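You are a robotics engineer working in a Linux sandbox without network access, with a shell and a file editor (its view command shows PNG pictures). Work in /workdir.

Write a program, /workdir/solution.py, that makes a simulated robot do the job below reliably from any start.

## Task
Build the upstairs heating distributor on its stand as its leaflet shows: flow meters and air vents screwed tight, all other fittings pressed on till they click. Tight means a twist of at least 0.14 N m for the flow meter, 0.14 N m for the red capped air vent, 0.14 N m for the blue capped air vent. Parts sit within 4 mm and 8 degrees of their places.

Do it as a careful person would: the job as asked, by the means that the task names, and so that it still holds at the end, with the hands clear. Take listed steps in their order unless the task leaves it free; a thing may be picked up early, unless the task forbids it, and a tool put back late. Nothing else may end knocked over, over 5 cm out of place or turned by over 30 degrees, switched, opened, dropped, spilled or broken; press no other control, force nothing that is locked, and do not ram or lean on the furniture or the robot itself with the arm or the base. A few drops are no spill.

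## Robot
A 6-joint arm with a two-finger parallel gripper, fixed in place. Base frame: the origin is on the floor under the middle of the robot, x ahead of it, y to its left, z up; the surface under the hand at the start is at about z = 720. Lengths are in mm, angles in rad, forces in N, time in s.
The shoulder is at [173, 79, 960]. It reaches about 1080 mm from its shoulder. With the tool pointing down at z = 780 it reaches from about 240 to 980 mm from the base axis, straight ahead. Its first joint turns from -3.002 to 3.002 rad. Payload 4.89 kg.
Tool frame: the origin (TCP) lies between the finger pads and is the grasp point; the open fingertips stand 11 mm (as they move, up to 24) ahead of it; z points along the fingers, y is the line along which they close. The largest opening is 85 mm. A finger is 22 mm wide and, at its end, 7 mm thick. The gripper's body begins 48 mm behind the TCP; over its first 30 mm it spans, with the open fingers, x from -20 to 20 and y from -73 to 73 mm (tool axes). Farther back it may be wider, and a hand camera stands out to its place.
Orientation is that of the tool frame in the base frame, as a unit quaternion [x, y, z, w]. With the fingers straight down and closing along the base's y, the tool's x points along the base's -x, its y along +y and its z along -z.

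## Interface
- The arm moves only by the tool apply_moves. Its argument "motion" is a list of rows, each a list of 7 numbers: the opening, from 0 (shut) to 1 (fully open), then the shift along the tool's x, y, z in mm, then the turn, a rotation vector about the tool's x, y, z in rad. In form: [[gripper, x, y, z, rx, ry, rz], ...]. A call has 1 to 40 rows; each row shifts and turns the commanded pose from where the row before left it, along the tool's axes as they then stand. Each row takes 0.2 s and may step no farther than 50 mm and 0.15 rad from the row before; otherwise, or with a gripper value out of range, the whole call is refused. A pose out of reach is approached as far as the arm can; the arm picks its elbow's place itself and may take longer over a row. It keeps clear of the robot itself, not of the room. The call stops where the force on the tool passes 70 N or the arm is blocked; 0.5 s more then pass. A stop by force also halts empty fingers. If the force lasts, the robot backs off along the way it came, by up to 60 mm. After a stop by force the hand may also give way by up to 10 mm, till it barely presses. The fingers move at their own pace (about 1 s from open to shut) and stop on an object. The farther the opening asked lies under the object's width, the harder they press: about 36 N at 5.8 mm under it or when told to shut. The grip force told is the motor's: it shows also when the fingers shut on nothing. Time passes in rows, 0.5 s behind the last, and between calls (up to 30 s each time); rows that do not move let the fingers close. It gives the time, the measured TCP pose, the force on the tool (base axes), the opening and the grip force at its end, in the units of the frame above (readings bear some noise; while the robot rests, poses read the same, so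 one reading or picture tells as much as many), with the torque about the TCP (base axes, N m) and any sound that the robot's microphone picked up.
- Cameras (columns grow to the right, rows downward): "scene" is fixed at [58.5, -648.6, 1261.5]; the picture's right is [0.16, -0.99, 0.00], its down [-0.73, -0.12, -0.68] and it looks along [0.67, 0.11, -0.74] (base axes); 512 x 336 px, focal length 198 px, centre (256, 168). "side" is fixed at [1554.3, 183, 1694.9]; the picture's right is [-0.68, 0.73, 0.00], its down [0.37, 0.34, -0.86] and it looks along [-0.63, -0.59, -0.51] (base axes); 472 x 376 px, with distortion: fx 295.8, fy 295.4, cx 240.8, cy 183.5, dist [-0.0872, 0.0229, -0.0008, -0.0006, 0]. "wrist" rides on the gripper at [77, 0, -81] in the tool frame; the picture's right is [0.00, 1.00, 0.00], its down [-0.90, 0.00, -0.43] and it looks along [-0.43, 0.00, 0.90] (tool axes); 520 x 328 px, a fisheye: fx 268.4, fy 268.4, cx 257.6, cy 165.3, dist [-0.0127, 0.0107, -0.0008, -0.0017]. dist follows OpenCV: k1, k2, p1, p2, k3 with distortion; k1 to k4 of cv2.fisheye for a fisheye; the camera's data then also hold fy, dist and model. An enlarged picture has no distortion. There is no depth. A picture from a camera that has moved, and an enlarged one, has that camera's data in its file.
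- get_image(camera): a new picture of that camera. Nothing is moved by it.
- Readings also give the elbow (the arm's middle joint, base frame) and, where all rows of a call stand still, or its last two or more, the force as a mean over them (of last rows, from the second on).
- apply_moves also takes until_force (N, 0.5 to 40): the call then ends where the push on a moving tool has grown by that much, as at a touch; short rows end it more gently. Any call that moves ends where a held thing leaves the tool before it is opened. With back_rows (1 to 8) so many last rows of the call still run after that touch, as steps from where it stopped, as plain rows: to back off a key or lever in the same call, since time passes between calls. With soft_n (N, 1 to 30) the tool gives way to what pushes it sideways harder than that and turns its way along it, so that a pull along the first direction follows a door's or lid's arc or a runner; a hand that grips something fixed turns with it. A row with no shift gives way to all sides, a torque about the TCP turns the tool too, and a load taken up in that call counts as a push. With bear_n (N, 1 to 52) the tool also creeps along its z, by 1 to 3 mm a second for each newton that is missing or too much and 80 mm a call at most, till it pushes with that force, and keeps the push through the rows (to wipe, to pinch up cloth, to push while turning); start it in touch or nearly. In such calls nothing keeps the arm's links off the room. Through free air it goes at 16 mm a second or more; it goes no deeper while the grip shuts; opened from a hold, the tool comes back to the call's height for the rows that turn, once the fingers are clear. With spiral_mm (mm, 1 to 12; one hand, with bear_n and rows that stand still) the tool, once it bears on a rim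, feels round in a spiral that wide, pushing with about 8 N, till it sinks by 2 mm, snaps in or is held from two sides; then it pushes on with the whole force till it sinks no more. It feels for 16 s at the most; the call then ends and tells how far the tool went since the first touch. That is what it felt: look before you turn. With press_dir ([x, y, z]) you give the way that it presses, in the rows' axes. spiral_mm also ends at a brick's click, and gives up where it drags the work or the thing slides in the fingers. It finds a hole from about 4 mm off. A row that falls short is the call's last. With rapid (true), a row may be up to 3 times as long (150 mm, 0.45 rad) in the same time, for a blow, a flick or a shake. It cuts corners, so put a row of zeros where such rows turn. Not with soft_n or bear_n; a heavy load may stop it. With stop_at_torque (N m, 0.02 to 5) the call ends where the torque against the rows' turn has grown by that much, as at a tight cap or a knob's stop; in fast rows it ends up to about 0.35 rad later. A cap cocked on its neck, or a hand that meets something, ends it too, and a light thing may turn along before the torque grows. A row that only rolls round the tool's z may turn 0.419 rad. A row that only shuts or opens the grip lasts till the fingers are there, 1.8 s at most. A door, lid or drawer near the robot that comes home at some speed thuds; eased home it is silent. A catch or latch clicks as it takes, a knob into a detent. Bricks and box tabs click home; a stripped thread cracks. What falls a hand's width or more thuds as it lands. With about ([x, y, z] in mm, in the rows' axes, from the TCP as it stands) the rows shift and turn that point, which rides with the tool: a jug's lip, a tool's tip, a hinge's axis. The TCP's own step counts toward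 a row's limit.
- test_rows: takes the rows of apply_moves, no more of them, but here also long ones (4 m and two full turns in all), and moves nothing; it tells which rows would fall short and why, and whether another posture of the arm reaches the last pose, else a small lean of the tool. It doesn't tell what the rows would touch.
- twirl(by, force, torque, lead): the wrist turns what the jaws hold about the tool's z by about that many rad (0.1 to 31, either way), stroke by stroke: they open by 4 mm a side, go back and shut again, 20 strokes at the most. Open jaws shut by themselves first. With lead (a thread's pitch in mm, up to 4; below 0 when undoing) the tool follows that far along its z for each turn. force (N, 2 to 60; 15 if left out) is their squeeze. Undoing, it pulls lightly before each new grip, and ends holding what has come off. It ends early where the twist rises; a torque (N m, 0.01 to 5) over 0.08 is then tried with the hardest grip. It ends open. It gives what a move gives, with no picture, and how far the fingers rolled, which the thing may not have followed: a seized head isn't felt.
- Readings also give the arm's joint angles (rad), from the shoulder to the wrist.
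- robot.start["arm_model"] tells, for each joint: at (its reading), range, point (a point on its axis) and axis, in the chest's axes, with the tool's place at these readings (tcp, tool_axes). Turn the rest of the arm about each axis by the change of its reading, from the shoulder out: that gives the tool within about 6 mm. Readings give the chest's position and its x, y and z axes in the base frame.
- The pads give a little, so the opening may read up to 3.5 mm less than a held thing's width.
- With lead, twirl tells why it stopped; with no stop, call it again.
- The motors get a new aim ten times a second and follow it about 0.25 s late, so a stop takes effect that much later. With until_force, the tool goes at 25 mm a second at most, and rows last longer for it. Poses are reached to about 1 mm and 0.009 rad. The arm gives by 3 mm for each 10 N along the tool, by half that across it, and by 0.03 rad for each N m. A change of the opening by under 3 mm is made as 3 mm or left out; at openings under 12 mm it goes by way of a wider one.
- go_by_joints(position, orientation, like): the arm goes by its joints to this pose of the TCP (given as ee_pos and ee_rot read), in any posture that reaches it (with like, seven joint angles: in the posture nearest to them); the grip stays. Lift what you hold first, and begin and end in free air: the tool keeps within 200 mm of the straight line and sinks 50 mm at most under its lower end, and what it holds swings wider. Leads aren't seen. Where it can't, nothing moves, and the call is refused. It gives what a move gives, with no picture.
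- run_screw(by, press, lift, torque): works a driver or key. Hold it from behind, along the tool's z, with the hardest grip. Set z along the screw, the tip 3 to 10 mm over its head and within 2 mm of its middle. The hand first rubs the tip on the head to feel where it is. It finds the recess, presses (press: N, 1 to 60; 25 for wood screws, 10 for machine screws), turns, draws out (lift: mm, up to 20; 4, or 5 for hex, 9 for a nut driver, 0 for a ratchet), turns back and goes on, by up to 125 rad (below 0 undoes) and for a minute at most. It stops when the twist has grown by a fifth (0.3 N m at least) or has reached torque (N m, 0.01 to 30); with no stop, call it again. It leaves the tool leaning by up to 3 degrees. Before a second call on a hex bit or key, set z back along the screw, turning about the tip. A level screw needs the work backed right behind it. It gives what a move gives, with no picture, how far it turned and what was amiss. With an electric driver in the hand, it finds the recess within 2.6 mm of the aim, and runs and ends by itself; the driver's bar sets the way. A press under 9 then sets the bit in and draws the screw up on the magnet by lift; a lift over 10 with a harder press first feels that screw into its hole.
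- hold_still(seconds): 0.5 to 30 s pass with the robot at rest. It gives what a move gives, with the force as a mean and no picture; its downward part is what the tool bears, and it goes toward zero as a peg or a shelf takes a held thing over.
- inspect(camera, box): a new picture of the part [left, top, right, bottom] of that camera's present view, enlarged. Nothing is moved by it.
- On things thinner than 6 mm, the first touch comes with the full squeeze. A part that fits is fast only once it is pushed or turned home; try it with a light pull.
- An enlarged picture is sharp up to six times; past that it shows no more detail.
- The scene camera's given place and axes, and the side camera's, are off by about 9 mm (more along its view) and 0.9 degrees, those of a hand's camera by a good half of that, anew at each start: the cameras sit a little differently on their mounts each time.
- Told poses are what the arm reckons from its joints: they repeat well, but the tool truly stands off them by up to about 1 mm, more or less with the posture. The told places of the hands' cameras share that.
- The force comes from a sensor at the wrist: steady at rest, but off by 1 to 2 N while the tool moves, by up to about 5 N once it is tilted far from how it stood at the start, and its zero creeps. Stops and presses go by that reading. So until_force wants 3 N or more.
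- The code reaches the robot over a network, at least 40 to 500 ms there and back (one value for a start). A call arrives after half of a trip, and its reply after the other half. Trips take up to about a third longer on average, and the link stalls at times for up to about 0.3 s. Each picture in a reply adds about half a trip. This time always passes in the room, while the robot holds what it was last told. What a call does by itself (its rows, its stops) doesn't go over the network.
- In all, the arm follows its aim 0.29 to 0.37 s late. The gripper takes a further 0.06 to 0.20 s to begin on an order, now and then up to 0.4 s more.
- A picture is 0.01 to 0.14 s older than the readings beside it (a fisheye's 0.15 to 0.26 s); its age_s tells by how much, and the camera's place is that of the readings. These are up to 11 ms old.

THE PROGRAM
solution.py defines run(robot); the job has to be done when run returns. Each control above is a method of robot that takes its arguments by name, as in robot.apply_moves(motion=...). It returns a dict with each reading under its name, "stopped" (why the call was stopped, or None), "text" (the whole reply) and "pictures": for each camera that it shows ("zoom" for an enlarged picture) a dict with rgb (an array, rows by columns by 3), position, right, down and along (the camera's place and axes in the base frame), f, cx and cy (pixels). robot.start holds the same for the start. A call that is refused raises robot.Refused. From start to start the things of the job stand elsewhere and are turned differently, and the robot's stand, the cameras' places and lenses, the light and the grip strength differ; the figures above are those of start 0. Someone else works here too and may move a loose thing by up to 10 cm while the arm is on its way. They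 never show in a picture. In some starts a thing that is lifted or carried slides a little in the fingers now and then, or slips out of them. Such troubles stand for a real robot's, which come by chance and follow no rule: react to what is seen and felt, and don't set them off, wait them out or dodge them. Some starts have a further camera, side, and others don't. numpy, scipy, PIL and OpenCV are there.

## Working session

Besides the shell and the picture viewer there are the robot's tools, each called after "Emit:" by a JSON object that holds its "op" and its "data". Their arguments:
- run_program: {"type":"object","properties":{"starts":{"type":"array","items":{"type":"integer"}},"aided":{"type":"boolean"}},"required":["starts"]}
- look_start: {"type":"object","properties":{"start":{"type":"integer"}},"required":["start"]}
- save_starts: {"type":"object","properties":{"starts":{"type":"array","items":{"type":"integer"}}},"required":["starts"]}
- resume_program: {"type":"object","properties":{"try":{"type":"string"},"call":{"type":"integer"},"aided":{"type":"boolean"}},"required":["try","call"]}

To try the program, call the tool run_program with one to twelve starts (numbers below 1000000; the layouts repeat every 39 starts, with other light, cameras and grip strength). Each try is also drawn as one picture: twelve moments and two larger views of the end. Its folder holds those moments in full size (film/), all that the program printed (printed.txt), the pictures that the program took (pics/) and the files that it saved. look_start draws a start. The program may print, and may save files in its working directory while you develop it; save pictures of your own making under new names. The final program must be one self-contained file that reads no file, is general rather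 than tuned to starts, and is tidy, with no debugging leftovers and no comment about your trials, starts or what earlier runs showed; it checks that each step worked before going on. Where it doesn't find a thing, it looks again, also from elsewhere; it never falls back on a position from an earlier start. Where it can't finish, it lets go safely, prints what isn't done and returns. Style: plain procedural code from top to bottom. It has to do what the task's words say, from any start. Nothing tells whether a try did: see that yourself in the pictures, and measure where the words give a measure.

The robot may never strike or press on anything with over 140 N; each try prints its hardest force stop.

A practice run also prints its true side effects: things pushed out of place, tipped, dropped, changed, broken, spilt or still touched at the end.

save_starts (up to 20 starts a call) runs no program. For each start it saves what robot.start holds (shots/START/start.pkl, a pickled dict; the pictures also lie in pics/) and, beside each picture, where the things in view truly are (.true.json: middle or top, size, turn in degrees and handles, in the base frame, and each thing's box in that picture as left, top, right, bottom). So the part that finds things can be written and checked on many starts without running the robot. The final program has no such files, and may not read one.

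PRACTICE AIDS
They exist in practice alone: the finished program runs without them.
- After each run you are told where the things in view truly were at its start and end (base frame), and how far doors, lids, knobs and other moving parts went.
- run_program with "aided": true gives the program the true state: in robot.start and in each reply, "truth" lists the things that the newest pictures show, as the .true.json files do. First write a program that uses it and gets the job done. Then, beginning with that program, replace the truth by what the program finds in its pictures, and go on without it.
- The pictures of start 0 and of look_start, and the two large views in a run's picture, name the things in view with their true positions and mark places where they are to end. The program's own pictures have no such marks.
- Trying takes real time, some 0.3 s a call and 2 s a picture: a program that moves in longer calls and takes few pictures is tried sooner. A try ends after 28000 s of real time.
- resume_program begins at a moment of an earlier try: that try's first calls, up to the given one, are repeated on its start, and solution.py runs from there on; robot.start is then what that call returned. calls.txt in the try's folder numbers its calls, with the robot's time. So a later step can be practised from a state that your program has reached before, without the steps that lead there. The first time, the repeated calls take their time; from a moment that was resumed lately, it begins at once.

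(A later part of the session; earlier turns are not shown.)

```bash
cd /workdir && cat src/b_space.py
```

```text
# ------------------------------------------------------------------------------------------- arm and free space

SHOULDER = np.array([60., 0., 960.])
UPPER_ARM, FOREARM, WRIST_ASIDE, WRIST_AHEAD, HAND = 425, 392, 134, 100, 242
DOWN = frame(pitch=np.pi)
LENS = frame(77, 0, -81.5, np.pi / 2, 0, -25.476 * DEG)     # the wrist camera in the tool's axes
CELL = 2.5
LEVELS = np.r_[0:160:4, 160:420:10]
LEVEL_AT = np.searchsorted(LEVELS, np.arange(420), 'right') - 1


def posture_of(tool):
    """The arm's heading, the reach and rise of the forearm's end, and the wrist's pitch, tilt and roll."""
    x, y, z = np.moveaxis(tool[..., :3, 3] - HAND * tool[..., :3, 2] - SHOULDER, -1, 0)
    reach = np.sqrt(np.maximum(x ** 2 + y ** 2 - WRIST_ASIDE ** 2, 1))
    heading = np.arctan2(y, x) - np.arctan2(WRIST_ASIDE, reach)
    turn = inv(frame(yaw=heading)) @ tool
    pitch, tilt = np.arctan2(-turn[..., 0, 2], -turn[..., 2, 2]), np.arcsin(turn[..., 1, 2].clip(-1, 1))
    roll = np.arctan2(turn[..., 1, 0], turn[..., 1, 1])
    return np.stack([heading, reach - WRIST_AHEAD * np.cos(pitch), z + WRIST_AHEAD * np.sin(pitch), pitch, tilt, roll], -1)


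def tool_at(posture):
    heading, reach, rise, pitch, tilt, roll = np.moveaxis(posture, -1, 0)
    return (frame(*SHOULDER, heading) @ frame(reach, WRIST_ASIDE, rise, 0, pitch) @ frame(WRIST_AHEAD, roll=tilt)
            @ DOWN @ frame(z=HAND, yaw=roll))


def span_of(posture):
    return np.hypot(posture[..., 1], posture[..., 2])


def within_reach(posture):
    return ((span_of(posture) < 813) & (posture[..., 1] > 130) & (abs(posture[..., 3:5]) < 68 * DEG).all(-1)
            & (abs(posture[..., 0]) < 2.9) & (abs(posture[..., 5]) < 2.95))


def arm_balls(posture):
    """Balls that cover the links from the upper arm to the wrist: their middles and radii."""
    heading, reach, rise = np.moveaxis(posture[..., :3], -1, 0)
    span = span_of(posture).clip(100, UPPER_ARM + FOREARM)
    slope = np.arctan2(rise, reach) + np.arccos((span ** 2 + UPPER_ARM ** 2 - FOREARM ** 2) / (2 * span * UPPER_ARM))
    elbow = UPPER_ARM * np.stack([np.cos(slope), 0 * slope, np.sin(slope)], -1)[..., None, :]
    wrist = np.stack([reach, 0 * reach, rise], -1)[..., None, :]
    aside, share = np.array([0, 1., 0]), np.linspace(0, 1, 11)[:, None]
    middles = [elbow * share[3:] + 138 * aside, elbow + (wrist - elbow) * share + 7 * aside,
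               wrist + 170 * share[2::2] * aside, elbow + 70 * aside]
    return placed(frame(*SHOULDER, heading), np.concatenate(middles, -2)), np.repeat([62, 50, 48, 64], [8, 11, 5, 1])


def hand_balls(width):
    """Balls that cover the hand at an opening, in the tool's axes. The first eight are the fingertips' corners."""
    tip, pad = finger_reach(width), width / 2
    finger = [(10.5, pad + y, tip - .5, 0) for y in (.5, 6.5)]
    finger += [(x, pad + 4, tip - z, 4) for x in (2.5, 7) for z in (4, 12, 20, 28)]
    finger += [(5, pad + 7, tip - 37, 9), (5, pad + 22, tip - 49, 10), (12, pad + 4, tip - 48, 9), (11, 12, -58, 10),
               (11, 30, -58, 10), (4, 48 + width / 12, -58, 16), (4, 46 + width / 12, -78, 16)]
    body = [(27 * np.cos(a), 27 * np.sin(a), -72, 13) for a in np.arange(8) * np.pi / 4]
    body += [(0, 0, -z, 42) for z in (102, 135, 170)] + [(0, 0, -205, 48), (0, 0, -HAND, 52), (0, 0, -280, 48)]
    body += [(85, 0, -88, 26), (55, 0, -97, 20), (-42, 0, -67, 15), (-42, 0, -93, 15)]
    return np.array([(x * i, y * j, z, r) for x, y, z, r in finger for i in (-1, 1) for j in (-1, 1)] + body)


def load_points(kind):
    """Points round a part, in its own axes."""
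    low, high = CORNERS[kind].min(0), CORNERS[kind].max(0)
    return np.array(list(product(*[np.linspace(a, b, int((b - a) / 18) + 2) for a, b in zip(low, high)])))


def lay_grid():
    """Lays the maps' grid over the table, round the stand."""
    S.map_pose = S.stand @ frame(-650, -450)
    x, y = np.meshgrid(np.arange(0, 1400, CELL), np.arange(0, 950, CELL))
    S.grid = placed(S.map_pose, np.dstack([x, y, 0 * x]))
    S.clutter, S.heights = np.zeros(x.shape, np.float32), None


def on_map(points):
    return (points[..., :2] - S.map_pose[:2, 3]) @ S.map_pose[:2, :2] / CELL


def cells_of(points):
    """Row and column of the maps under each point."""
    cells = np.rint(on_map(points)).astype(int)
    return cells[..., 1].clip(0, S.grid.shape[0] - 1), cells[..., 0].clip(0, S.grid.shape[1] - 1)


def fill(image, points, value):
    hull = cv2.convexHull(np.round(np.clip(points, -9000, 9000) * 16).astype(np.int32))
    cv2.fillConvexPoly(image, hull, value, cv2.LINE_8, 4)


def height_map(solids):
    heights = np.zeros_like(S.clutter)
    for corners, _ in sorted(solids, key=lambda solid: solid[0][:, 2].max()):
        fill(heights, on_map(corners), corners[:, 2].max() - TOP)
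    return heights


def gap_to(mask):
    """Each cell's distance from a mask."""
    return CELL * cv2.distanceTransform((~mask).astype(np.uint8), cv2.DIST_L2, 5).clip(0, 400)


def map_room(but=None):
    """Works out, level by level, how far each point over the table is from all that stands on it, but one part."""
    heights = np.maximum(S.clutter, height_map(known_solids(but)))
    if np.array_equal(heights, S.heights):
        return
    S.heights, S.room = heights, np.zeros((len(LEVELS),) + heights.shape, np.uint8)
    aside, top = np.full(heights.shape, 999, np.float32), np.zeros_like(heights)
    for index, level in enumerate(LEVELS):
        beside = gap_to(heights > level)
        below = np.sqrt(aside ** 2 + (level - top).clip(0) ** 2)
        aside, top = np.where(beside <= below, beside, aside), np.where(beside <= below, level + np.float32(2), top)
        S.room[index] = np.minimum(2 * np.minimum(beside, below), 255)


def room_at(points):
    height = points[..., 2] - TOP
    room = S.room[(LEVEL_AT[height.clip(0, 419).astype(int)],) + cells_of(points)] / 2
    return np.maximum(room, height - S.heights.max())


def clearance(tools, width, load=None):
    """How far the arm, the hand and a load stay from all else at each pose; -99 where the arm can't be."""
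    posture, hand = posture_of(tools), hand_balls(width)
    links, radii = arm_balls(posture)
    middles = placed(tools, hand[:, :3])
    over_table = middles[..., 2] - TOP - hand[:, 3]
    own_column = norm(middles[..., :2] - SHOULDER[:2], axis=-1) - hand[:, 3] - 170
    gaps = [room_at(links) - radii, room_at(middles) - hand[:, 3], over_table[..., 40:] - 3, own_column]
    if load is not None:
        gaps.append(room_at(placed(tools, load)))
    return np.where(within_reach(posture) & (over_table.min(-1) > 2.5), np.concatenate(gaps, -1).min(-1), -99)


def in_steps(postures, shift, turn):
    """Tool poses along a chain of postures, in steps no longer than the given shift and turn."""
    poses = []
    for a, b in zip(postures, postures[1:]):
        probe = tool_at(np.linspace(a, b, 13))
        shifts = norm(np.diff(probe[:, :3, 3], axis=0), axis=1)
        turns = Rotation.from_matrix((inv(probe[:-1]) @ probe[1:])[:, :3, :3]).magnitude()
        count = int(12 * max(shifts.max() / shift, turns.max() / turn)) + 1
        poses.append(tool_at(np.linspace(a, b, count + 1)[1:]))
    return np.concatenate(poses)


def route(start, goal, width, load):
    """The lowest chain of postures from one pose to another that keeps well clear of everything, or None."""
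    ends = posture_of(np.array([start, goal]))
    best, chosen = -np.inf, None
    for lift in (None, 0, 30, 60, 100, 150, 210, 280, 360):
        chain = ends
        if lift is not None:
            raised = ends.copy()
            raised[:, 2] = min(ends[:, 2].max() + lift, 520)
            raised[:, 1] = np.minimum(raised[:, 1], np.sqrt(808 ** 2 - raised[:, 2] ** 2))
            chain = np.array([ends[0], *raised, ends[1]])
        poses = np.concatenate([[start], in_steps(chain, 12, .07)])
        gaps = clearance(poses, width, load)
        lowest = placed(poses, hand_balls(width)[:8, :3] if load is None else load)[..., 2].min(-1) - TOP
        gaps = np.minimum(gaps, lowest - 12)
        away = [norm(poses[:, :3, 3] - poses[end, :3, 3], axis=1) for end in (0, -1)]
        wanted = np.minimum(18, np.minimum(gaps[0] + away[0] / 5, gaps[-1] + away[1] / 5) - 3)
        if (gaps - wanted).min() > best and (gaps > np.minimum(wanted, 3)).all():
            best, chosen = (gaps - wanted).min(), chain
        if best >= 0:
            break
    return chosen
```

```bash
cd /workdir && cat src/c_vision.py
```

```text
# -------------------------------------------------------------------------------------------------------- vision

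EDGE = 5


def new_view(picture):
    """A picture with its camera, its paints and the hand's pose and opening at the time."""
    told = np.eye(4)
    told[:3, :3] = Rotation.from_matrix(np.c_[picture['right'], picture['down'], picture['along']]).as_matrix()
    told[:3, 3] = picture['position']
    lens = np.array([[picture['f'], 0, picture['cx'] - .5], [0, picture['f'], picture['cy'] - .5], [0, 0, 1]])
    rgb = np.ascontiguousarray(picture['rgb'], np.uint8)
    return SimpleNamespace(rgb=rgb, told=told, lens=lens, paints=paints_of(rgb), tool=S.tool, width=S.width)


def paints_of(rgb):
    """How much each pixel looks like each paint, from 0 to 100, judged against the green of the table near it."""
    smooth = cv2.GaussianBlur(rgb.astype(np.float32), (0, 0), .8)
    r, g, b = np.log(smooth + 6).transpose(2, 0, 1)
    green, warm = 2 * g - r - b, r - b
    glare = ramp(smooth[..., 0], 225, 240) * ramp(r - g, -.01, .01)
    greenish = (green > .14) & (green < .55) & (g > 3.7) & (glare < .5)
    if S.tint is None:
        S.tint = [np.median(value[greenish & (g > r - .02)]) for value in (green, warm, g)]
    table = greenish & (abs(warm - S.tint[1]) < .12)
    if table.mean() > .08:
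        S.tint = [np.median(value[table]) for value in (green, warm, g)]
    level = (cv2.blur(g * table, (61, 61)) + .02 * S.tint[2]) / (cv2.blur(table.astype(np.float32), (61, 61)) + .02)
    red = ramp(-green, .05, .22) * ramp(r - g, .06, .14)
    green, warm, light = green / S.tint[0], warm - S.tint[1], g - level
    plain = (1 - ramp(abs(warm), .13, .26)) * (1 - red)
    neutral = plain * (1 - ramp(green, .4, .75))
    dark = (1 - ramp(light, -1.05, -.7)) * (1 - ramp(abs(warm), .25, .45))
    bright = np.maximum(ramp(light, .25, .4), glare)
    paints = np.zeros(g.shape + (8,), np.float32)
    paints[..., GREEN] = (plain - neutral) * (1 - dark) * (1 - bright)
    paints[..., RED] = red
    paints[..., BLUE] = ramp(-warm, .16, .36)
    paints[..., BRASS] = np.maximum(ramp(warm, .13, .26), glare * ramp(warm, -.04, .04)) * (1 - red)
    paints[..., WHITE] = np.maximum(neutral * (.6 * ramp(light, -.7, -.3) + .4 * ramp(light, 0, .2)), plain * bright)
    paints[..., GREY] = neutral * ramp(light, -1.2, -.8) * (1 - .6 * ramp(light, 0, .2))
    paints[..., BLACK] = np.maximum(neutral * (1 - ramp(light, -.35, -.1)), dark)
    paints[..., ANY] = .5 - .5 * paints[..., GREEN]
    return (100 * paints).astype(np.int8)


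def camera(view):
    return view.told @ S.mount_fix


def pixels(view, points):
    seen = placed(inv(camera(view)), points) @ view.lens.T
    return seen[..., :2] / np.maximum(seen[..., 2:], 1)


def rays(view, uv):
    return unit(np.c_[uv, np.ones(len(uv))] @ inv(view.lens).T @ camera(view)[:3, :3].T)


def outline(view, solids, grow=0):
    """Which pixels of a view the solids cover."""
    mask = np.zeros(view.rgb.shape[:2], np.uint8)
    for corners, _ in solids:
        fill(mask, pixels(view, corners), 1)
    return cv2.dilate(mask, np.ones((2 * grow + 1, 2 * grow + 1), np.uint8)) > 0


def hand_outline(view):
    return outline(view, solids_of(hand_shape(view.width), view.tool), int(view.lens[0, 0] / 90))


def sample(view, image, points):
    """An image's values at the pixels where a view sees the points (rows by columns by 3); 0 outside."""
    uv = pixels(view, points).astype(np.float32)
    return cv2.remap(image.astype(np.float32), uv[..., 0], uv[..., 1], cv2.INTER_LINEAR)


def edges_of(rgb, scale):
    """How much of an edge lies between each pixel and its neighbour below, and its neighbour to the right."""
    blur = max(.6, scale / 3)
    smooth = cv2.GaussianBlur(np.log(rgb + np.float32(25)), (0, 0), blur)
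    down, right = (norm(np.diff(smooth, axis=axis, append=smooth.take([-1], axis)), axis=2) for axis in (0, 1))
    slope = np.hypot(down, right) + 1e-6
    strength = slope / (slope + .2 / (blur + .6)) - .2
    return strength * down / slope, strength * right / slope


def evidence(view, shape, pose, others, margin):
    """The part of a view around a shape: its edges, and each pixel's gain if a paint covers what is expected there."""
    corners = placed(pose, np.vstack([corners for corners, _ in shape]))
    eye = camera(view)[:3, 3]
    scale = view.lens[0, 0] / norm(corners.mean(0) - eye)
    uv = pixels(view, corners)
    size = np.array(view.rgb.shape[1::-1])
    low = np.clip(uv.min(0) - margin * scale, 0, size - 2).astype(int)
    high = np.clip(uv.max(0) + margin * scale, low + 2, size).astype(int)
    window = np.s_[low[1]:high[1], low[0]:high[0]]
    ground = np.full(view.rgb.shape[:2], GREEN, np.uint8)
    for corners, paint in others:
        if corners[:, 2].max() < TOP + 13:
            fill(ground, pixels(view, corners), paint)
    ground = ground[window][..., None]
    paints = view.paints[window].astype(np.int16)
    expected = np.take_along_axis(paints, ground, 2)
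    gain = np.zeros(paints.shape[:2] + (9,), np.int16)
    gain[..., :ANY] = paints[..., :ANY] - expected - (100 - expected - paints[..., :ANY]).clip(0) // 4
    gain[..., ANY] = ((50 - 1.5 * expected) * (ground == GREEN))[..., 0]
    shown = ~(hand_outline(view) | outline(view, [solid for solid in others if solid[0][:, 2].max() > TOP + 13], 1))[window]
    own = sorted({paint for _, paint in shape} - {ANY, GREY})
    return SimpleNamespace(gain=(gain * shown[..., None]).ravel(), cells=np.arange(0, gain.size, 9).reshape(shown.shape),
                           edges=[edge * shown for edge in edges_of(view.rgb[window], scale)], shown=shown,
                           alike=(paints * (np.arange(8) != ground))[..., own].max(-1),
                           eye=eye, lens=view.lens @ inv(camera(view))[:3], low=low, scale=scale)


def drawing(patch, shape, pose):
    """The paints that a shape would show in a patch of a view; 8 where it doesn't reach."""
    image = np.full(patch.cells.shape, 8, np.uint8)
    lens, eye = patch.lens @ pose, (patch.eye - pose[:3, 3]) @ pose[:3, 2]
    for corners, paint in sorted(shape, key=lambda solid: -abs(solid[0][0, 2] + solid[0][-1, 2] - 2 * eye)):
        seen = corners @ lens[:, :3].T + lens[:, 3]
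        fill(image, seen[:, :2] / seen[:, 2:] - patch.low, paint)
    return image


def score(patches, shape, pose):
    """How well a shape's paints and edges match the patches, in square millimetres."""
    total = 0
    for patch in patches:
        image = drawing(patch, shape, pose)
        down, right = patch.edges
        edges = down[:-1][image[1:] != image[:-1]].sum() + right[:, :-1][image[:, 1:] != image[:, :-1]].sum()
        total += patch.gain.take(patch.cells + image).sum() / 100 / patch.scale ** 2 + EDGE * edges / patch.scale
    return total


def quality(patches, shape, pose):
    """How well a shape explains the views: inside its outline and round it, where its paints must end; up to 1 each."""
    inside, around, area = [np.zeros(1)], [np.zeros(1)], 0
    for patch in patches:
        image = drawing(patch, shape, pose)
        gap = cv2.distanceTransform((image == 8).astype(np.uint8), cv2.DIST_L2, 3) / patch.scale
        inside.append(patch.gain.take(patch.cells + image)[(image < ANY) & patch.shown])
        around.append(100 - patch.alike[(gap > 2) & (gap < 6) & patch.shown])
        area += (image < ANY).sum()
    inside, around = np.concatenate(inside), np.concatenate(around)
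    return inside.sum() / max(len(inside), area / 2) / 100, around.mean() / 100


def fit(patches, shape, pose, step, finest, free=(0, 1, 5), axes=np.eye(3)):
    """Shifts (0, 1, 2) and turns (3, 4, 5) a shape along and about the axes till it matches the patches best."""
    corners = np.vstack([corners for corners, _ in shape])
    centre, lever = (corners.min(0) + corners.max(0)) / 2, np.ptp(corners, axis=0).max() / 3
    best = score(patches, shape, pose)
    for _ in range(60):
        moved = False
        for way, sign in product(free, (1, -1)):
            trial = pose.copy()
            if way < 3:
                trial[:3, 3] += sign * step * axes[:, way]
            else:
                trial[:3, :3] = Rotation.from_rotvec(sign * step / lever * axes[:, way - 3]).as_matrix() @ pose[:3, :3]
                trial[:3, 3] += (pose - trial)[:3, :3] @ centre
            value = score(patches, shape, trial)
            if value > best:
                best, pose, moved = value, trial, True
        if not moved:
            step /= 2
            if step < finest:
                break
    return pose, best


def crossing(a, b, uv_a, uv_b):
    """Where the rays through matching pixels of two views come closest, and by how much they miss each other."""
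    eye_a, eye_b, ray_a, ray_b = camera(a)[:3, 3], camera(b)[:3, 3], rays(a, uv_a), rays(b, uv_b)
    across = np.cross(ray_a, ray_b)
    square = (across ** 2).sum(1) + 1e-9
    along = (np.cross(eye_b - eye_a, ray_b) * across).sum(1) / square
    return eye_a + ray_a * along[:, None], across @ (eye_b - eye_a) / np.sqrt(square)


def calibrate(views):
    """Finds how the camera truly sits on the wrist: rays to the same feature must meet, on the table if it lies there."""
    sift = cv2.SIFT_create(900, contrastThreshold=.012, enable_precise_upscale=True)
    features = [sift.detectAndCompute(cv2.cvtColor(view.rgb, cv2.COLOR_RGB2GRAY), (~hand_outline(view)).astype(np.uint8))
                for view in views]
    pairs = []
    for (a, (spots_a, looks_a)), (b, (spots_b, looks_b)) in combinations(zip(views, features), 2):
        if min(len(spots_a), len(spots_b)) < 20 or not 60 < norm((a.told - b.told)[:3, 3]) < 420:
            continue
        matches = [m for m, n in cv2.BFMatcher().knnMatch(looks_a, looks_b, k=2) if m.distance < .7 * n.distance]
        if len(matches) >= 12:
            uv_a = np.array([spots_a[m.queryIdx].pt for m in matches])
            uv_b = np.array([spots_b[m.trainIdx].pt for m in matches])
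            points, miss = crossing(a, b, uv_a, uv_b)
            good = (abs(miss) < 25) & (points[:, 2] > TOP - 70) & (points[:, 2] < TOP + 280)
            pairs.append((a, b, uv_a[good], uv_b[good]))

    def misses(fix, levelling):
        S.mount_fix = frame(*fix)
        points, miss = map(np.concatenate, zip(*[crossing(*pair) for pair in pairs]))
        height = points[:, 2] - TOP
        return np.r_[miss, levelling * np.where(height < 6, height, height - 12.2).clip(-5, 5)]

    fix = np.zeros(6)
    for width, levelling in ((3, 0), (1, 0), (.4, .15)):
        fix = least_squares(misses, fix, loss='cauchy', f_scale=width, x_scale=[1, 1, 1, .003, .003, .003],
                            args=(levelling,), ftol=1e-5).x
    return np.median(abs(np.split(misses(fix, 0), 2)[0]))


def blobs(mask):
    """Middle, direction, length and width of each patch of a map."""
    count, labels = cv2.connectedComponents(mask.astype(np.uint8))
    found = []
    for label in range(1, count):
        points = np.argwhere(labels == label)[:, ::-1] * CELL
        if len(points) > 8:
            spread, axes = np.linalg.eigh(np.cov(points.T))
            found.append((points.mean(0), axes[:, 1], *np.sqrt(12 * spread[::-1].clip(0))))
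    return found


def plane_under(view):
    """A grid of points under a view, at the height of the stand's board."""
    x, y = np.meshgrid(*camera(view)[:2, 3, None] + np.arange(-750, 750, CELL))
    return np.dstack([x, y, np.full(x.shape, TOP + 12)])


def spot_stand(view):
    """The stand's rough pose from its red and its blue label, or None."""
    plane = plane_under(view)
    labels = []
    for paint in (RED, BLUE):
        mask = cv2.morphologyEx((sample(view, view.paints[..., paint], plane) > 25).astype(np.uint8),
                                cv2.MORPH_CLOSE, np.ones((7, 7), np.uint8))
        labels.append([(centre + plane[0, 0, :2], way) for centre, way, length, width in blobs(mask)
                       if 45 < length < 100 and width < 32])
    best, stand = .35, None
    for (red, red_way), (blue, blue_way) in product(*labels):
        across = unit(red - blue)
        if abs(norm(red - blue) - 83) < 12 and abs(across @ red_way) + abs(across @ blue_way) < .4:
            pose = frame(*(red - 12 * across), TOP, np.arctan2(-across[0], across[1]))
            patches = [evidence(view, STAND, pose, [], 30)]
            pose = fit(patches, STAND, pose, 4, 1)[0]
            if quality(patches, STAND, pose)[0] > best:
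                best, stand = quality(patches, STAND, pose)[0], pose
    return stand


def spot_bar(kind, views):
    """A loose bar's pose from its row of four rings, or None."""
    shape, paint = SHAPES[kind], RED if kind == 'flow bar' else BLUE
    guesses = []
    for view in views:
        mask = cv2.morphologyEx((sample(view, view.paints[..., paint], S.grid + 46 * UP) > 40).astype(np.uint8),
                                cv2.MORPH_CLOSE, np.ones((5, 5), np.uint8))
        rings = np.array([centre for centre, _, length, _ in blobs(mask) if 14 < length < 42]).reshape(-1, 2)
        for a, b in combinations(rings, 2):
            if abs(norm(a - b) - 150) < 10 and all(norm(rings - (a + (b - a) * k / 3), axis=1).min() < 8 for k in (1, 2)):
                guesses += [S.map_pose @ frame(*(a + b) / 2, 12, np.arctan2(*way[::-1])) for way in (a - b, b - a)]
    if not guesses:
        return None
    guesses = guesses[:12]
    views = best_views(views, np.median([pose[:3, 3] for pose in guesses], 0), 4)
    pose = max(guesses, key=lambda guess: score([evidence(view, shape, guess, [], 0) for view in views], shape, guess))
    patches = [evidence(view, shape, pose, [], 15) for view in views]
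    pose = fit(patches, shape, pose, 2, .2, (0, 1, 2, 5), pose[:3, :3])[0]
    return pose if quality(patches, shape, pose)[0] > .3 else None


def best_views(views, point, count):
    """The views that show a point most closely and steeply, clear of the hand and of the picture's edges."""
    ranked = []
    for view in views:
        ray = camera(view)[:3, 3] - point
        uv = pixels(view, point + 35 * np.array([[0, 0, 0], [1, 0, 0], [-1, 0, 0], [0, 1, 0], [0, -1, 0]])).astype(int)
        if (uv >= 0).all() and (uv < view.rgb.shape[1::-1]).all() and not hand_outline(view)[uv[:, 1], uv[:, 0]].any():
            line = point + np.linspace(.2, .8, 25)[:, None] * ray
            if (line[:, 2] - TOP > S.clutter[cells_of(line)]).all():
                ranked.append((unit(ray)[2] ** 3 * np.sqrt(view.lens[0, 0] / norm(ray)), len(ranked), view))
    return [view for _, _, view in sorted(ranked, reverse=True)[:count]]


def stereo_points(a, b):
    """The surface points that two neighbouring views agree on."""
    eye_a, eye_b = camera(a), camera(b)
    baseline, right = norm((eye_b - eye_a)[:3, 3]), unit((eye_b - eye_a)[:3, 3])
    down = unit(np.cross((eye_a + eye_b)[:3, 2], right))
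    axes = np.c_[right, down, np.cross(right, down)]
    lens = np.array([[330, 0, 540], [0, 330, 330], [0, 0, 1.]])
    images = [cv2.warpPerspective(view.rgb * ~hand_outline(view)[..., None],
                                  lens @ axes.T @ eye[:3, :3] @ inv(view.lens), (880, 660))
              for view, eye in ((a, eye_a), (b, eye_b))]
    matcher = cv2.StereoSGBM_create(0, 16 * int(baseline / 9.6 + 1), 5, P1=600, P2=3200, disp12MaxDiff=1, preFilterCap=31,
                                    uniquenessRatio=12, speckleWindowSize=200, speckleRange=2,
                                    mode=cv2.STEREO_SGBM_MODE_SGBM_3WAY)
    shift = matcher.compute(*images) / 16
    v, u = np.nonzero((shift > 20) & (cv2.erode(images[0].max(2), np.ones((7, 7), np.uint8)) > 0))
    return eye_a[:3, 3] + (np.c_[u, v, np.ones(len(u))] @ inv(lens).T * (330 * baseline / shift[v, u])[:, None]) @ axes.T


def bare_table(view, points):
    """For each point (rows by columns by 3), whether the view sees the table's green through it."""
    return sample(view, cv2.erode(((view.paints[..., GREEN] > 75) & ~hand_outline(view)).astype(np.uint8),
                                  np.ones((2, 2), np.uint8)), points) > .99


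def map_clutter(views):
    """Maps the height of all that stands on the table, and where the table is bare."""
    heights = [np.zeros(S.grid.shape[:2], np.float32)] * 2
    for a, b in zip(views, views[1:]):
        if 50 < norm((a.told - b.told)[:3, 3]) < 190 and norm(turn_between(a.told, b.told)) < .7:
            points = stereo_points(a, b)
            points = points[(points[:, 2] > TOP + 6) & (points[:, 2] < TOP + 330)]
            points = np.resize(points, (len(points) // 100 + 1, 100, 3))
            points = points[sum(bare_table(view, points) for view in views) == 0]
            heights.append(np.zeros_like(heights[0]))
            np.maximum.at(heights[-1], cells_of(points), points[:, 2] - TOP)
    near = [cv2.dilate(height, np.ones((3, 3), np.uint8)) for height in heights]
    agreed = [height * (sum((abs(other - height) < 6 + height / 15) & (other > 0) for other in near) >= 2) for height in heights]
    S.clutter = cv2.morphologyEx(np.max(agreed, 0), cv2.MORPH_CLOSE, np.ones((3, 3), np.uint8))
    tall = cv2.morphologyEx(S.clutter * (S.clutter > 70), cv2.MORPH_CLOSE, np.ones((13, 13), np.uint8))
    S.bare = sum(bare_table(view, S.grid) for view in views) >= 1
    S.bare = cv2.morphologyEx(S.bare.astype(np.uint8), cv2.MORPH_CLOSE, np.ones((3, 3), np.uint8)) > 0
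    patches = cv2.connectedComponents(cv2.erode(S.bare.astype(np.uint8), np.ones((5, 5), np.uint8)))[1]
    table = np.zeros(S.bare.shape, np.uint8)
    fill(table, np.argwhere((patches > 0) & (np.bincount(patches.ravel())[patches] > 1500))[:, ::-1], 1)
    S.table = table > 0
    S.bare &= S.table
    S.clutter = np.max([S.clutter, tall, np.float32(25) * (S.table & ~S.bare)], 0)
    S.clutter[(gap_to(height_map(solids_of(STAND, S.stand)) > 0) < 10) & (S.clutter < 110)] = 0
    S.clutter[norm((S.grid - SHOULDER)[..., :2], axis=-1) < 215] = 0


def seeds(views, paint):
    """Points over the table where the views show a lump of a paint, with bare table near it and nothing known on it."""
    total, weight, green = np.zeros((3,) + S.grid.shape[:2], np.float32)
    plane = S.grid + 20 * UP
    solids = known_solids()[1:]
    for view in views:
        shown = ~hand_outline(view) & ~outline(view, solids)
        trust = sample(view, shown, plane) * unit(camera(view)[:3, 3] - plane)[..., 2] ** 16
        total += trust * sample(view, view.paints[..., paint], plane)
        green += trust * sample(view, np.maximum(view.paints[..., GREEN], view.paints[..., BRASS]), plane)
        weight += trust
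    lumps = cv2.GaussianBlur(total / (weight + 1e-4), (0, 0), 6 / CELL)
    peaks = (lumps > 20) & (lumps == cv2.dilate(lumps, np.ones((11, 11), np.uint8))) & (S.clutter < 70)
    peaks &= (cv2.blur(green, (33, 33)) > 25 * cv2.blur(weight, (33, 33))) & (gap_to(S.table) < 15)
    peaks &= norm(plane - S.stand[:3, 3], axis=-1) < 680
    return plane[peaks]


def anchor_of(kind):
    """The middle of the paint by which a kind is spotted, in its own axes."""
    paint = next(paint for paint, kinds in SEED_PAINTS.items() if kind in kinds)
    return np.mean([corners.mean(0) for corners, own in SHAPES[kind] if own == paint], 0)


def match_part(kind, seed, views, others, likely=None):
    """The resting pose of a kind that fits the views best near a seed. A likely pitch wins a close contest."""
    shape, pitches = SHAPES[kind], PITCHES[family(kind)]
    likely = pitches[0] if likely is None else likely
    patches = [evidence(view, shape, resting(kind, *seed[:2], 0, 0), others, 40) for view in views]
    fits = []
    for pitch in pitches:
        spins = 1 if pitch % np.pi == 0 and family(kind) not in ('clip', 'handle') else 16
        guesses = resting(kind, 0, 0, np.arange(spins) * np.pi / 8, pitch)
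        guesses[:, :2, 3] += seed[:2] - placed(guesses, [anchor_of(kind)])[:, 0, :2]
        usual = abs(pitch - likely) < .5
        for guess in sorted(guesses, key=lambda guess: -score(patches, shape, guess))[:4 if usual else 2]:
            pose, value = fit(patches, shape, guess, 3, .7)
            fits.append((value * (1 if usual else .85), len(fits), pose))
    pose, value = fit(patches, shape, max(fits)[2], .7, .12)
    return SimpleNamespace(kind=kind, pose=pose, score=value / len(views), quality=quality(patches, shape, pose))


PITCHES = {'clip': (0, np.pi / 2, np.pi), 'vent': (np.pi / 2, 0), 'meter': (np.pi / 2, 0), 'actuator': (np.pi / 2, 0),
           'handle': (np.pi / 2, 0, np.pi), 'dial': (0, np.pi / 2, np.pi)}
SEED_PAINTS = {RED: ('meter', 'red vent', 'red handle'), BLUE: ('blue vent', 'blue handle'), BLACK: ('clip',),
               WHITE: ('actuator', 'red dial', 'blue dial')}


def spot_fittings(views):
    """Gives poses to the fittings that are missing, as far as the views show them."""
    missing = [part for part in S.parts if part.pose is None]
    others, found = known_solids(), []
    for paint, kinds in SEED_PAINTS.items():
        kinds = [kind for kind in kinds if any(part.kind == kind for part in missing)]
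        for seed in seeds(views, paint) if kinds else []:
            near = best_views(views, seed, 3)
            found += [match_part(kind, seed, near, others) for kind in kinds if near]
    distinct = []
    for match in sorted(found, key=lambda match: -match.score):
        if min(match.quality) > .3 and all(norm(middle(match) - middle(other)) > 22 for other in distinct):
            distinct.append(match)
    for match in sorted(distinct, key=lambda match: ramp(norm((match.pose - S.stand)[:3, 3]), 450, 650) - sum(match.quality)):
        for part in missing:
            if part.kind == match.kind and part.pose is None:
                part.pose = match.pose
                break
    return distinct
```

```bash
cd /workdir && cat src/d_motion.py src/e_plan.py src/f_find.py
```

```text
# -------------------------------------------------------------------------------------------------------- motion

def note(reply, aim=None):
    """Keeps a reply's readings, and the pose that the next rows start from. Raises if the load is gone."""
    S.reply, S.width = reply, reply['width']
    S.tool = frame(*reply['ee_pos'])
    S.tool[:3, :3] = Rotation.from_quat(reply['ee_rot']).as_matrix()
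    S.aim = S.tool.copy()
    if aim is not None and not reply['stopped']:
        S.aim[:3, :3] = S.tool[:3, :3] @ Rotation.from_rotvec(turn_between(S.tool, aim).clip(-.007, .007)).as_matrix()
        S.aim[:3, 3] += (aim - S.tool)[:3, 3].clip(-.7, .7)
    if S.held and S.width < S.opening + 2.5:
        raise RuntimeError(f'the {S.held.kind} left the fingers')


def follow(poses, **options):
    """Moves the tool through the poses and tells whether something stopped it."""
    for first in range(0, len(poses), 40):
        batch = poses[first:first + 40]
        steps = inv(np.concatenate([[S.aim], batch[:-1]])) @ batch
        rows = np.c_[np.full(len(batch), S.opening / 85), steps[:, :3, 3], Rotation.from_matrix(steps[:, :3, :3]).as_rotvec()]
        note(S.robot.apply_moves(motion=rows.tolist(), **options), None if 'bear_n' in options else batch[-1])
        if S.reply['stopped']:
            return True
    return False


def move_freely(poses):
    if follow(poses) or norm((S.tool - poses[-1])[:3, 3]) > 6:
        raise RuntimeError(f"the arm fell short ({S.reply['stopped']})")


def grip(opening):
    S.opening = min(opening, 85)
    follow(S.aim[None])


def sweep(goal):
    """Goes directly to a pose high over the table."""
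    move_freely(in_steps(posture_of(np.array([S.aim, goal])), 47, .14))


def travel(goal):
    """Goes to a pose on a way that is clear of all that is mapped."""
    map_room()
    load = placed(S.hold, load_points(S.held.kind)) if S.held else None
    chain = route(S.aim, goal, max(S.width, S.opening), load)
    if chain is None:
        raise RuntimeError('there is no clear way for the arm')
    move_freely(in_steps(chain, 47, .14))


def way_up(tools):
    """The steepest direction along the faces of the pads."""
    closing = tools[..., :3, 1]
    return unit(UP - closing * closing[..., 2:])


def backed_off(tools, distance):
    poses = tools + np.zeros(np.shape(distance) + (1, 1))
    poses[..., :3, 3] += np.asarray(distance)[..., None] * way_up(tools)
    return poses


def back_off(distance):
    """Rises along the faces of the pads, gently at first, as far as the arm reaches."""
    poses = backed_off(S.aim, np.r_[3, 9, np.arange(20, distance - 5, 20), distance])
    reached = np.logical_and.accumulate(span_of(posture_of(poses)) < 815)
    if reached[0]:
        move_freely(poses[reached])


def lower(goal, force, careful, beyond=0.):
    """Lowers the tool to a pose and beyond, the last part slowly, till the force grows. Tells how far above it ends."""
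    above = (S.aim - goal)[:3, 3] @ way_up(goal)
    heights = np.r_[np.arange(above - 2, careful, -10), np.arange(min(careful, above - 1.5), -beyond, -1.5), -beyond]
    follow(backed_off(goal, heights), until_force=force)
    return (S.tool - goal)[:3, 3] @ way_up(goal)


def aiming(eye, target, heading):
    """The tool pose that puts the camera at an eye, looking at a target, with the picture's top toward a heading."""
    along, heading = np.broadcast_arrays(unit(target - eye), np.stack([np.cos(heading), np.sin(heading), 0 * heading], -1))
    right = unit(np.cross(along, heading))
    pose = frame(np.zeros(along.shape[:-1]))
    pose[..., :3, :] = np.stack([right, np.cross(along, right), along, eye + 0 * along], -1)
    return pose @ inv(LENS)


def picture(half):
    """An enlarged picture of the middle of the wrist camera's view, once the arm has settled."""
    time.sleep(.5)
    box = [258 - half, max(165 - half, 0), 258 + half, min(165 + half, 328)]
    return new_view(S.robot.inspect(camera='wrist', box=box)['pictures']['zoom'])


def view_from(eye, target, heading, half):
    """A view from high over the table; the eye comes in toward the robot as far as the arm needs."""
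    inward = unit((SHOULDER - eye) * (1, 1, 0))
    eyes = eye + np.arange(0, 700, 10)[:, None, None] * inward
    tools = aiming(eyes, target, heading + np.array([0, .2, -.2])).reshape(-1, 4, 4)
    postures = posture_of(tools)
    sweep(tools[np.argmax(within_reach(postures) & (span_of(postures) < 797))])
    return picture(half)


def look_at(point, distance, half, like=None, slant=25):
    """A close view of a point, at about the given slant and with the tool turned about like another pose."""
    S.opening = 85
    map_room()
    slants, sides, headings = np.meshgrid(np.array([0, 13, 25, 38, 50]) * DEG, *[np.arange(16) * np.pi / 8] * 2)
    ways = frame(yaw=sides.ravel(), pitch=slants.ravel())[:, :3, 2]
    tools = aiming(point + distance * ways, point, headings.ravel())
    like = S.aim if like is None else like
    sight = point + np.linspace(45, distance, 30)[:, None, None] * ways
    cost = (abs(slants.ravel() / DEG - slant) / 15 + Rotation.from_matrix((inv(like) @ tools)[:, :3, :3]).magnitude()
            + .3 * abs(posture_of(tools)[:, 5] - posture_of(like)[5]) + 4 * (1 - ramp(room_at(sight).min(0), 0, 25)))
    gaps = clearance(tools, 85)
    cost += 4 * (1 - ramp(gaps, 8, 30)) + 99 * (gaps < 8) + ramp(span_of(posture_of(tools)), 770, 813)
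    if cost.min() > 99:
        raise RuntimeError('the camera gets no close view')
    travel(tools[cost.argmin()])
    return picture(half)


# ------------------------------------------------------------------------------------------------------ planning

# Where the pads can take each family: the pinch's pose (it closes along its y), its width, the spins about the
# part's axis that it allows, how far the fingertips may go past it, and what it costs. Parts go on by a free one.
ALL_ROUND, BOTH_WAYS = np.arange(24) * 15 * DEG, np.array([0, np.pi])
PINCHES = {
    'bar': [(frame(-35, 0, 16), 32, BOTH_WAYS, (8,), 0)],
    'clip': [(frame(z=14), 55, BOTH_WAYS, (2, 6, 10), 0), (frame(z=18, yaw=np.pi / 2), 20, BOTH_WAYS, (3, 7), 3)],
    'vent': [(frame(z=25), 30, ALL_ROUND, (2, 6, 12), 0), (frame(z=25, roll=np.pi / 2), 50, BOTH_WAYS, (2, 7), 3)],
    'meter': [(frame(z=21), 26, ALL_ROUND, (2,), 0), (frame(z=29, roll=np.pi / 2), 58, BOTH_WAYS, (2, 7), 3)],
    'actuator': [(frame(z=29), 40, ALL_ROUND, (2, 7, 12), 0), (frame(z=25.75, roll=np.pi / 2), 51.5, BOTH_WAYS, (4, 10), 3)],
    'handle': [(frame(z=15), 54, BOTH_WAYS, (-2, 2, 7), 0), (frame(z=9, yaw=np.pi / 2), 19, BOTH_WAYS, (1, 5), 0),
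               (frame(z=8, roll=np.pi / 2), 16, BOTH_WAYS, (2, 6), 3)],
    'dial': [(frame(z=21), 37.5, ALL_ROUND, (2, 8), 0), (frame(z=14, roll=np.pi / 2), 28, BOTH_WAYS, (2, 8), 3)],
}
SCREWED = ('vent', 'meter')
STANDOFF = 60


def access_cost(tools, width, spare):
    """What it costs to come down to each pose with the fingers open by some spare, and to leave again."""
    gaps = clearance(tools, width)
    for height in (0, 15, 35, STANDOFF):
        alive = gaps > 1.5
        if alive.any():
            gaps[alive] = np.minimum(gaps[alive], clearance(backed_off(tools[alive], height), width + spare))
    lean = np.arccos(-tools[:, 2, 2].clip(-1, 1)) / (45 * DEG)
    stretch = ramp(span_of(posture_of(tools)), 760, 813)
    return np.where(gaps > 1.5, 6 * (1 - ramp(gaps, 0, 12)) ** 2 + lean ** 2 + 2 * stretch ** 2, np.inf)


def grasps_of(part):
    """The ways to take a part where it is, the cheapest first."""
    grasps = []
    for pinch, width, spins, depths, extra in PINCHES[family(part.kind)]:
        spin, swing, depth = (a.ravel() for a in np.meshgrid(spins, np.arange(-24, 24) * 7.5 * DEG, depths))
        poses = frame(yaw=spin) @ pinch if family(part.kind) != 'bar' else pinch @ frame(yaw=spin)
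        poses = poses @ frame(pitch=swing) @ DOWN @ frame(z=depth - finger_reach(width))
        tools = part.pose @ poses
        tilt = abs(tools[:, 2, 1])
        sane = np.flatnonzero((tools[:, 2, 2] < -np.cos(65 * DEG)) & (tilt < .55))
        if len(sane):
            costs = np.array([access_cost(tools[sane], width, 16), access_cost(tools[sane], width, 9) + 1.5])
            grasps += [SimpleNamespace(pose=poses[i], width=width, spare=spare, free=not extra, swing=abs(swing[i]),
                                       cost=cost + extra + .25 * (max(depths) - depth[i]) + 25 * tilt[i] ** 2)
                       for i, cost, spare in zip(sane, costs.min(0), np.take((16, 9), costs.argmin(0))) if cost < np.inf]
    return sorted(grasps, key=lambda grasp: grasp.cost)


def free_spots(part, seat):
    """Places of bare table with room round them, near a part and its seat, and what each costs."""
    points, gap = S.grid[::4, ::4], gap_to(~S.bare | (S.heights > 0))[::4, ::4]
    reach = norm((points - SHOULDER)[..., :2], axis=-1)
    cost = (norm(points - middle(part), axis=-1) / 250 + norm(points - seat[:3, 3], axis=-1) / 400
            + 8 * (1 - ramp(gap, 20, 80)) ** 2 + ((reach - 780).clip(0) / 60) ** 2 + ((450 - reach).clip(0) / 60) ** 2)
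    cost[gap < 32] = np.inf
    spots = []
    while len(spots) < 16 and cost.min() < np.inf:
        spot = points.reshape(-1, 3)[cost.argmin()]
        spots.append((*spot[:2], cost.min()))
        cost[norm(points - spot, axis=-1) < 55] = np.inf
    return np.reshape(spots, (-1, 3))


def cheapest(part, grasps, goals, goal_costs, final):
    """The cheapest move of a part to one of the goals by one of the grasps, or None."""
    best = None
    for grasp in grasps:
        if best and grasp.cost + np.min(goal_costs) >= best.cost:
            break
        tools = goals @ grasp.pose
        if tools[:, 2, 2].min() < -np.cos(65 * DEG):
            rolls = abs(posture_of(tools)[:, 5] - posture_of(part.pose @ grasp.pose)[5])
            costs = grasp.cost + goal_costs + access_cost(tools, grasp.width, 9) + .15 * rolls
            if costs.min() < (best.cost if best else np.inf):
                best = SimpleNamespace(part=part, grasp=grasp, goal=goals[costs.argmin()], cost=costs.min(), final=final)
    return best


def plan(part, seat):
    """A part's next move: onto its seat if it stands upright, else to a free spot, nearer to upright if possible."""
    map_room(part)
    kind, grasps = family(part.kind), grasps_of(part)
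    if part.pose[2, 2] > .9:
        spins = {'bar': [0], 'dial': [0], 'clip': BOTH_WAYS, 'handle': BOTH_WAYS}.get(kind, ALL_ROUND)
        most = 1 if kind in SCREWED else 46 if kind == 'bar' else 16
        fitting = [grasp for grasp in grasps if grasp.free and grasp.swing < most * DEG]
        move = cheapest(part, fitting, seat @ frame(yaw=spins), 0, True)
        if move or kind == 'bar':
            return move
    spots = free_spots(part, seat)
    if not len(spots):
        return None
    x, y, cost = np.repeat(spots, 12, 0).T
    yaw = np.tile(ALL_ROUND[::2], len(spots))
    pitches = [0] if part.pose[2, 2] > -.7 else [np.pi / 2, -np.pi / 2]
    goals = np.concatenate([resting(part.kind, x, y, yaw, pitch) for pitch in pitches])
    move = cheapest(part, grasps, goals, np.tile(cost, len(pitches)), False)
    if not move:
        level = placed(part.pose, CORNERS[part.kind])[:, 2].min()
        goals = frame(x, y, TOP, yaw) @ frame(*-middle(part)[:2], -level) @ part.pose
        move = cheapest(part, grasps, goals, cost + 20, False)
    return move


# ------------------------------------------------------------------------------------------------ finding things

def rise():
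    """Lifts the hand high over the table."""
    posture = posture_of(S.aim)
    posture[2] += max(0, TOP + 480 - S.aim[2, 3])
    posture[1] = min(posture[1], np.sqrt(800 ** 2 - posture[2] ** 2))
    sweep(tool_at(posture))


def find_stand():
    """Looks down for the stand, first where the hand is, then from over other parts of the table that it has seen."""
    facing, seen = np.arctan2(*(S.aim[:3, 3] - SHOULDER)[1::-1]), []
    for share, reach in ((.5, 600), (.25, 600), (.75, 600), (.5, 600), (.3, 800), (.7, 800), (.5, 800)):
        below = frame(*SHOULDER[:2], TOP, facing)
        view = view_from(*placed(below, [(560, 0, 600), (reach, 0, 0)]), facing + np.pi, 225)
        S.stand = spot_stand(view)
        if S.stand is not None:
            return
        plane = plane_under(view)
        x, y, _ = (plane[bare_table(view, plane)] - SHOULDER).T
        seen += list(np.arctan2(y, x)[abs(np.hypot(x, y) - 660) < 120])
        facing = np.quantile(seen or [facing], share)
    raise RuntimeError('the stand is nowhere to be seen')


def scan():
    """Two rows of overlapping views of the whole table, and some of the stand."""
    stations = [((x, -110, 500), (x, -110, 0), -90, 170) for x in range(-420, 481, 150)]
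    stations += [((x, 170, 520), (x, 170, 0), 90, 190) for x in range(480, -421, -150)]
    stations += [((x, y, 440), (-20, -70, 20), heading, 135)
                 for x, y, heading in ((-150, -70, 90), (0, 60, 45), (150, -70, 0), (0, -200, 45), (-60, -40, 180))]
    yaw = np.arctan2(S.stand[1, 0], S.stand[0, 0])
    rise()
    return [view_from(*placed(S.stand, [eye, target]), yaw + heading * DEG, half) for eye, target, heading, half in stations]


def spot_missing(views):
    """Gives poses to the missing parts that the views show, and takes their outlines off the map of clutter."""
    missing = [part for part in S.parts if part.pose is None]
    for part in missing:
        if family(part.kind) == 'bar':
            part.pose = spot_bar(part.kind, views)
    spot_fittings(views)
    for part in missing:
        if part.pose is not None:
            near = gap_to(height_map(solids_of(SHAPES[part.kind], part.pose)) > 0) < 12
            S.clutter[near & (S.clutter < 75)] = 11 if family(part.kind) == 'bar' else 0
            S.bare |= near & S.table & (S.clutter == 0)


def survey():
    rise()
    find_stand()
    views = scan()
    if calibrate(views) > 1.5:
        raise RuntimeError('the views do not agree with each other')
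    S.stand = fit([evidence(view, STAND, S.stand, [], 25) for view in views[-5:]], STAND, S.stand, 2, .1)[0]
    lay_grid()
    map_clutter(views)
    spot_missing(views)


def search(near=None):
    """Looks for the missing parts, first round a point, then all over the table."""
    if near is not None:
        ground = np.r_[near[:2], TOP]
        spot_missing([look_at(ground, 380, 165, slant=0), look_at(ground, 330, 165, S.aim @ frame(yaw=np.pi / 2))])
    if any(part.pose is None for part in S.parts):
        spot_missing(scan())


def recheck(part, like):
    """Looks closely at a loose part and corrects its pose. Tells whether it is still there."""
    shape, others = SHAPES[part.kind], known_solids(part)
    if family(part.kind) == 'bar':
        views = [look_at(placed(part.pose, [(-35, 0, 30)])[0], 300, 165, like)]
    else:
        views = [look_at(middle(part), 200, 100, like)]
    patches = [evidence(view, shape, part.pose, others, 25) for view in views]
    pose = fit(patches, shape, part.pose, 2, .1)[0]
    if min(quality(patches, shape, pose)) < .3:
        was, part.pose = middle(part), None
        search(was)
        return False
    part.pose = pose
    return True


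def measure_bar(bar):
    """Measures where the studs of a bar on the stand are."""
    shape = SHAPES[bar.kind]
    views = [look_at(point, 230, 150, S.stand @ frame(yaw=yaw) @ DOWN)
             for point, yaw in zip(placed(bar.pose, [(-100, 0, 34), (50, 0, 34)]), (np.pi / 2, -np.pi / 2))]
    clips = [solid for part in S.parts if part.kind == 'clip' and part.fitted for solid in solids_of(SHAPES['clip'], part.pose)]
    patches = [evidence(view, shape, bar.pose, clips, 12) for view in views]
    bar.pose = fit(patches, shape, bar.pose, 1, .05, (0, 1, 5), bar.pose[:3, :3])[0]
    return quality(patches, shape, bar.pose)[0]
```

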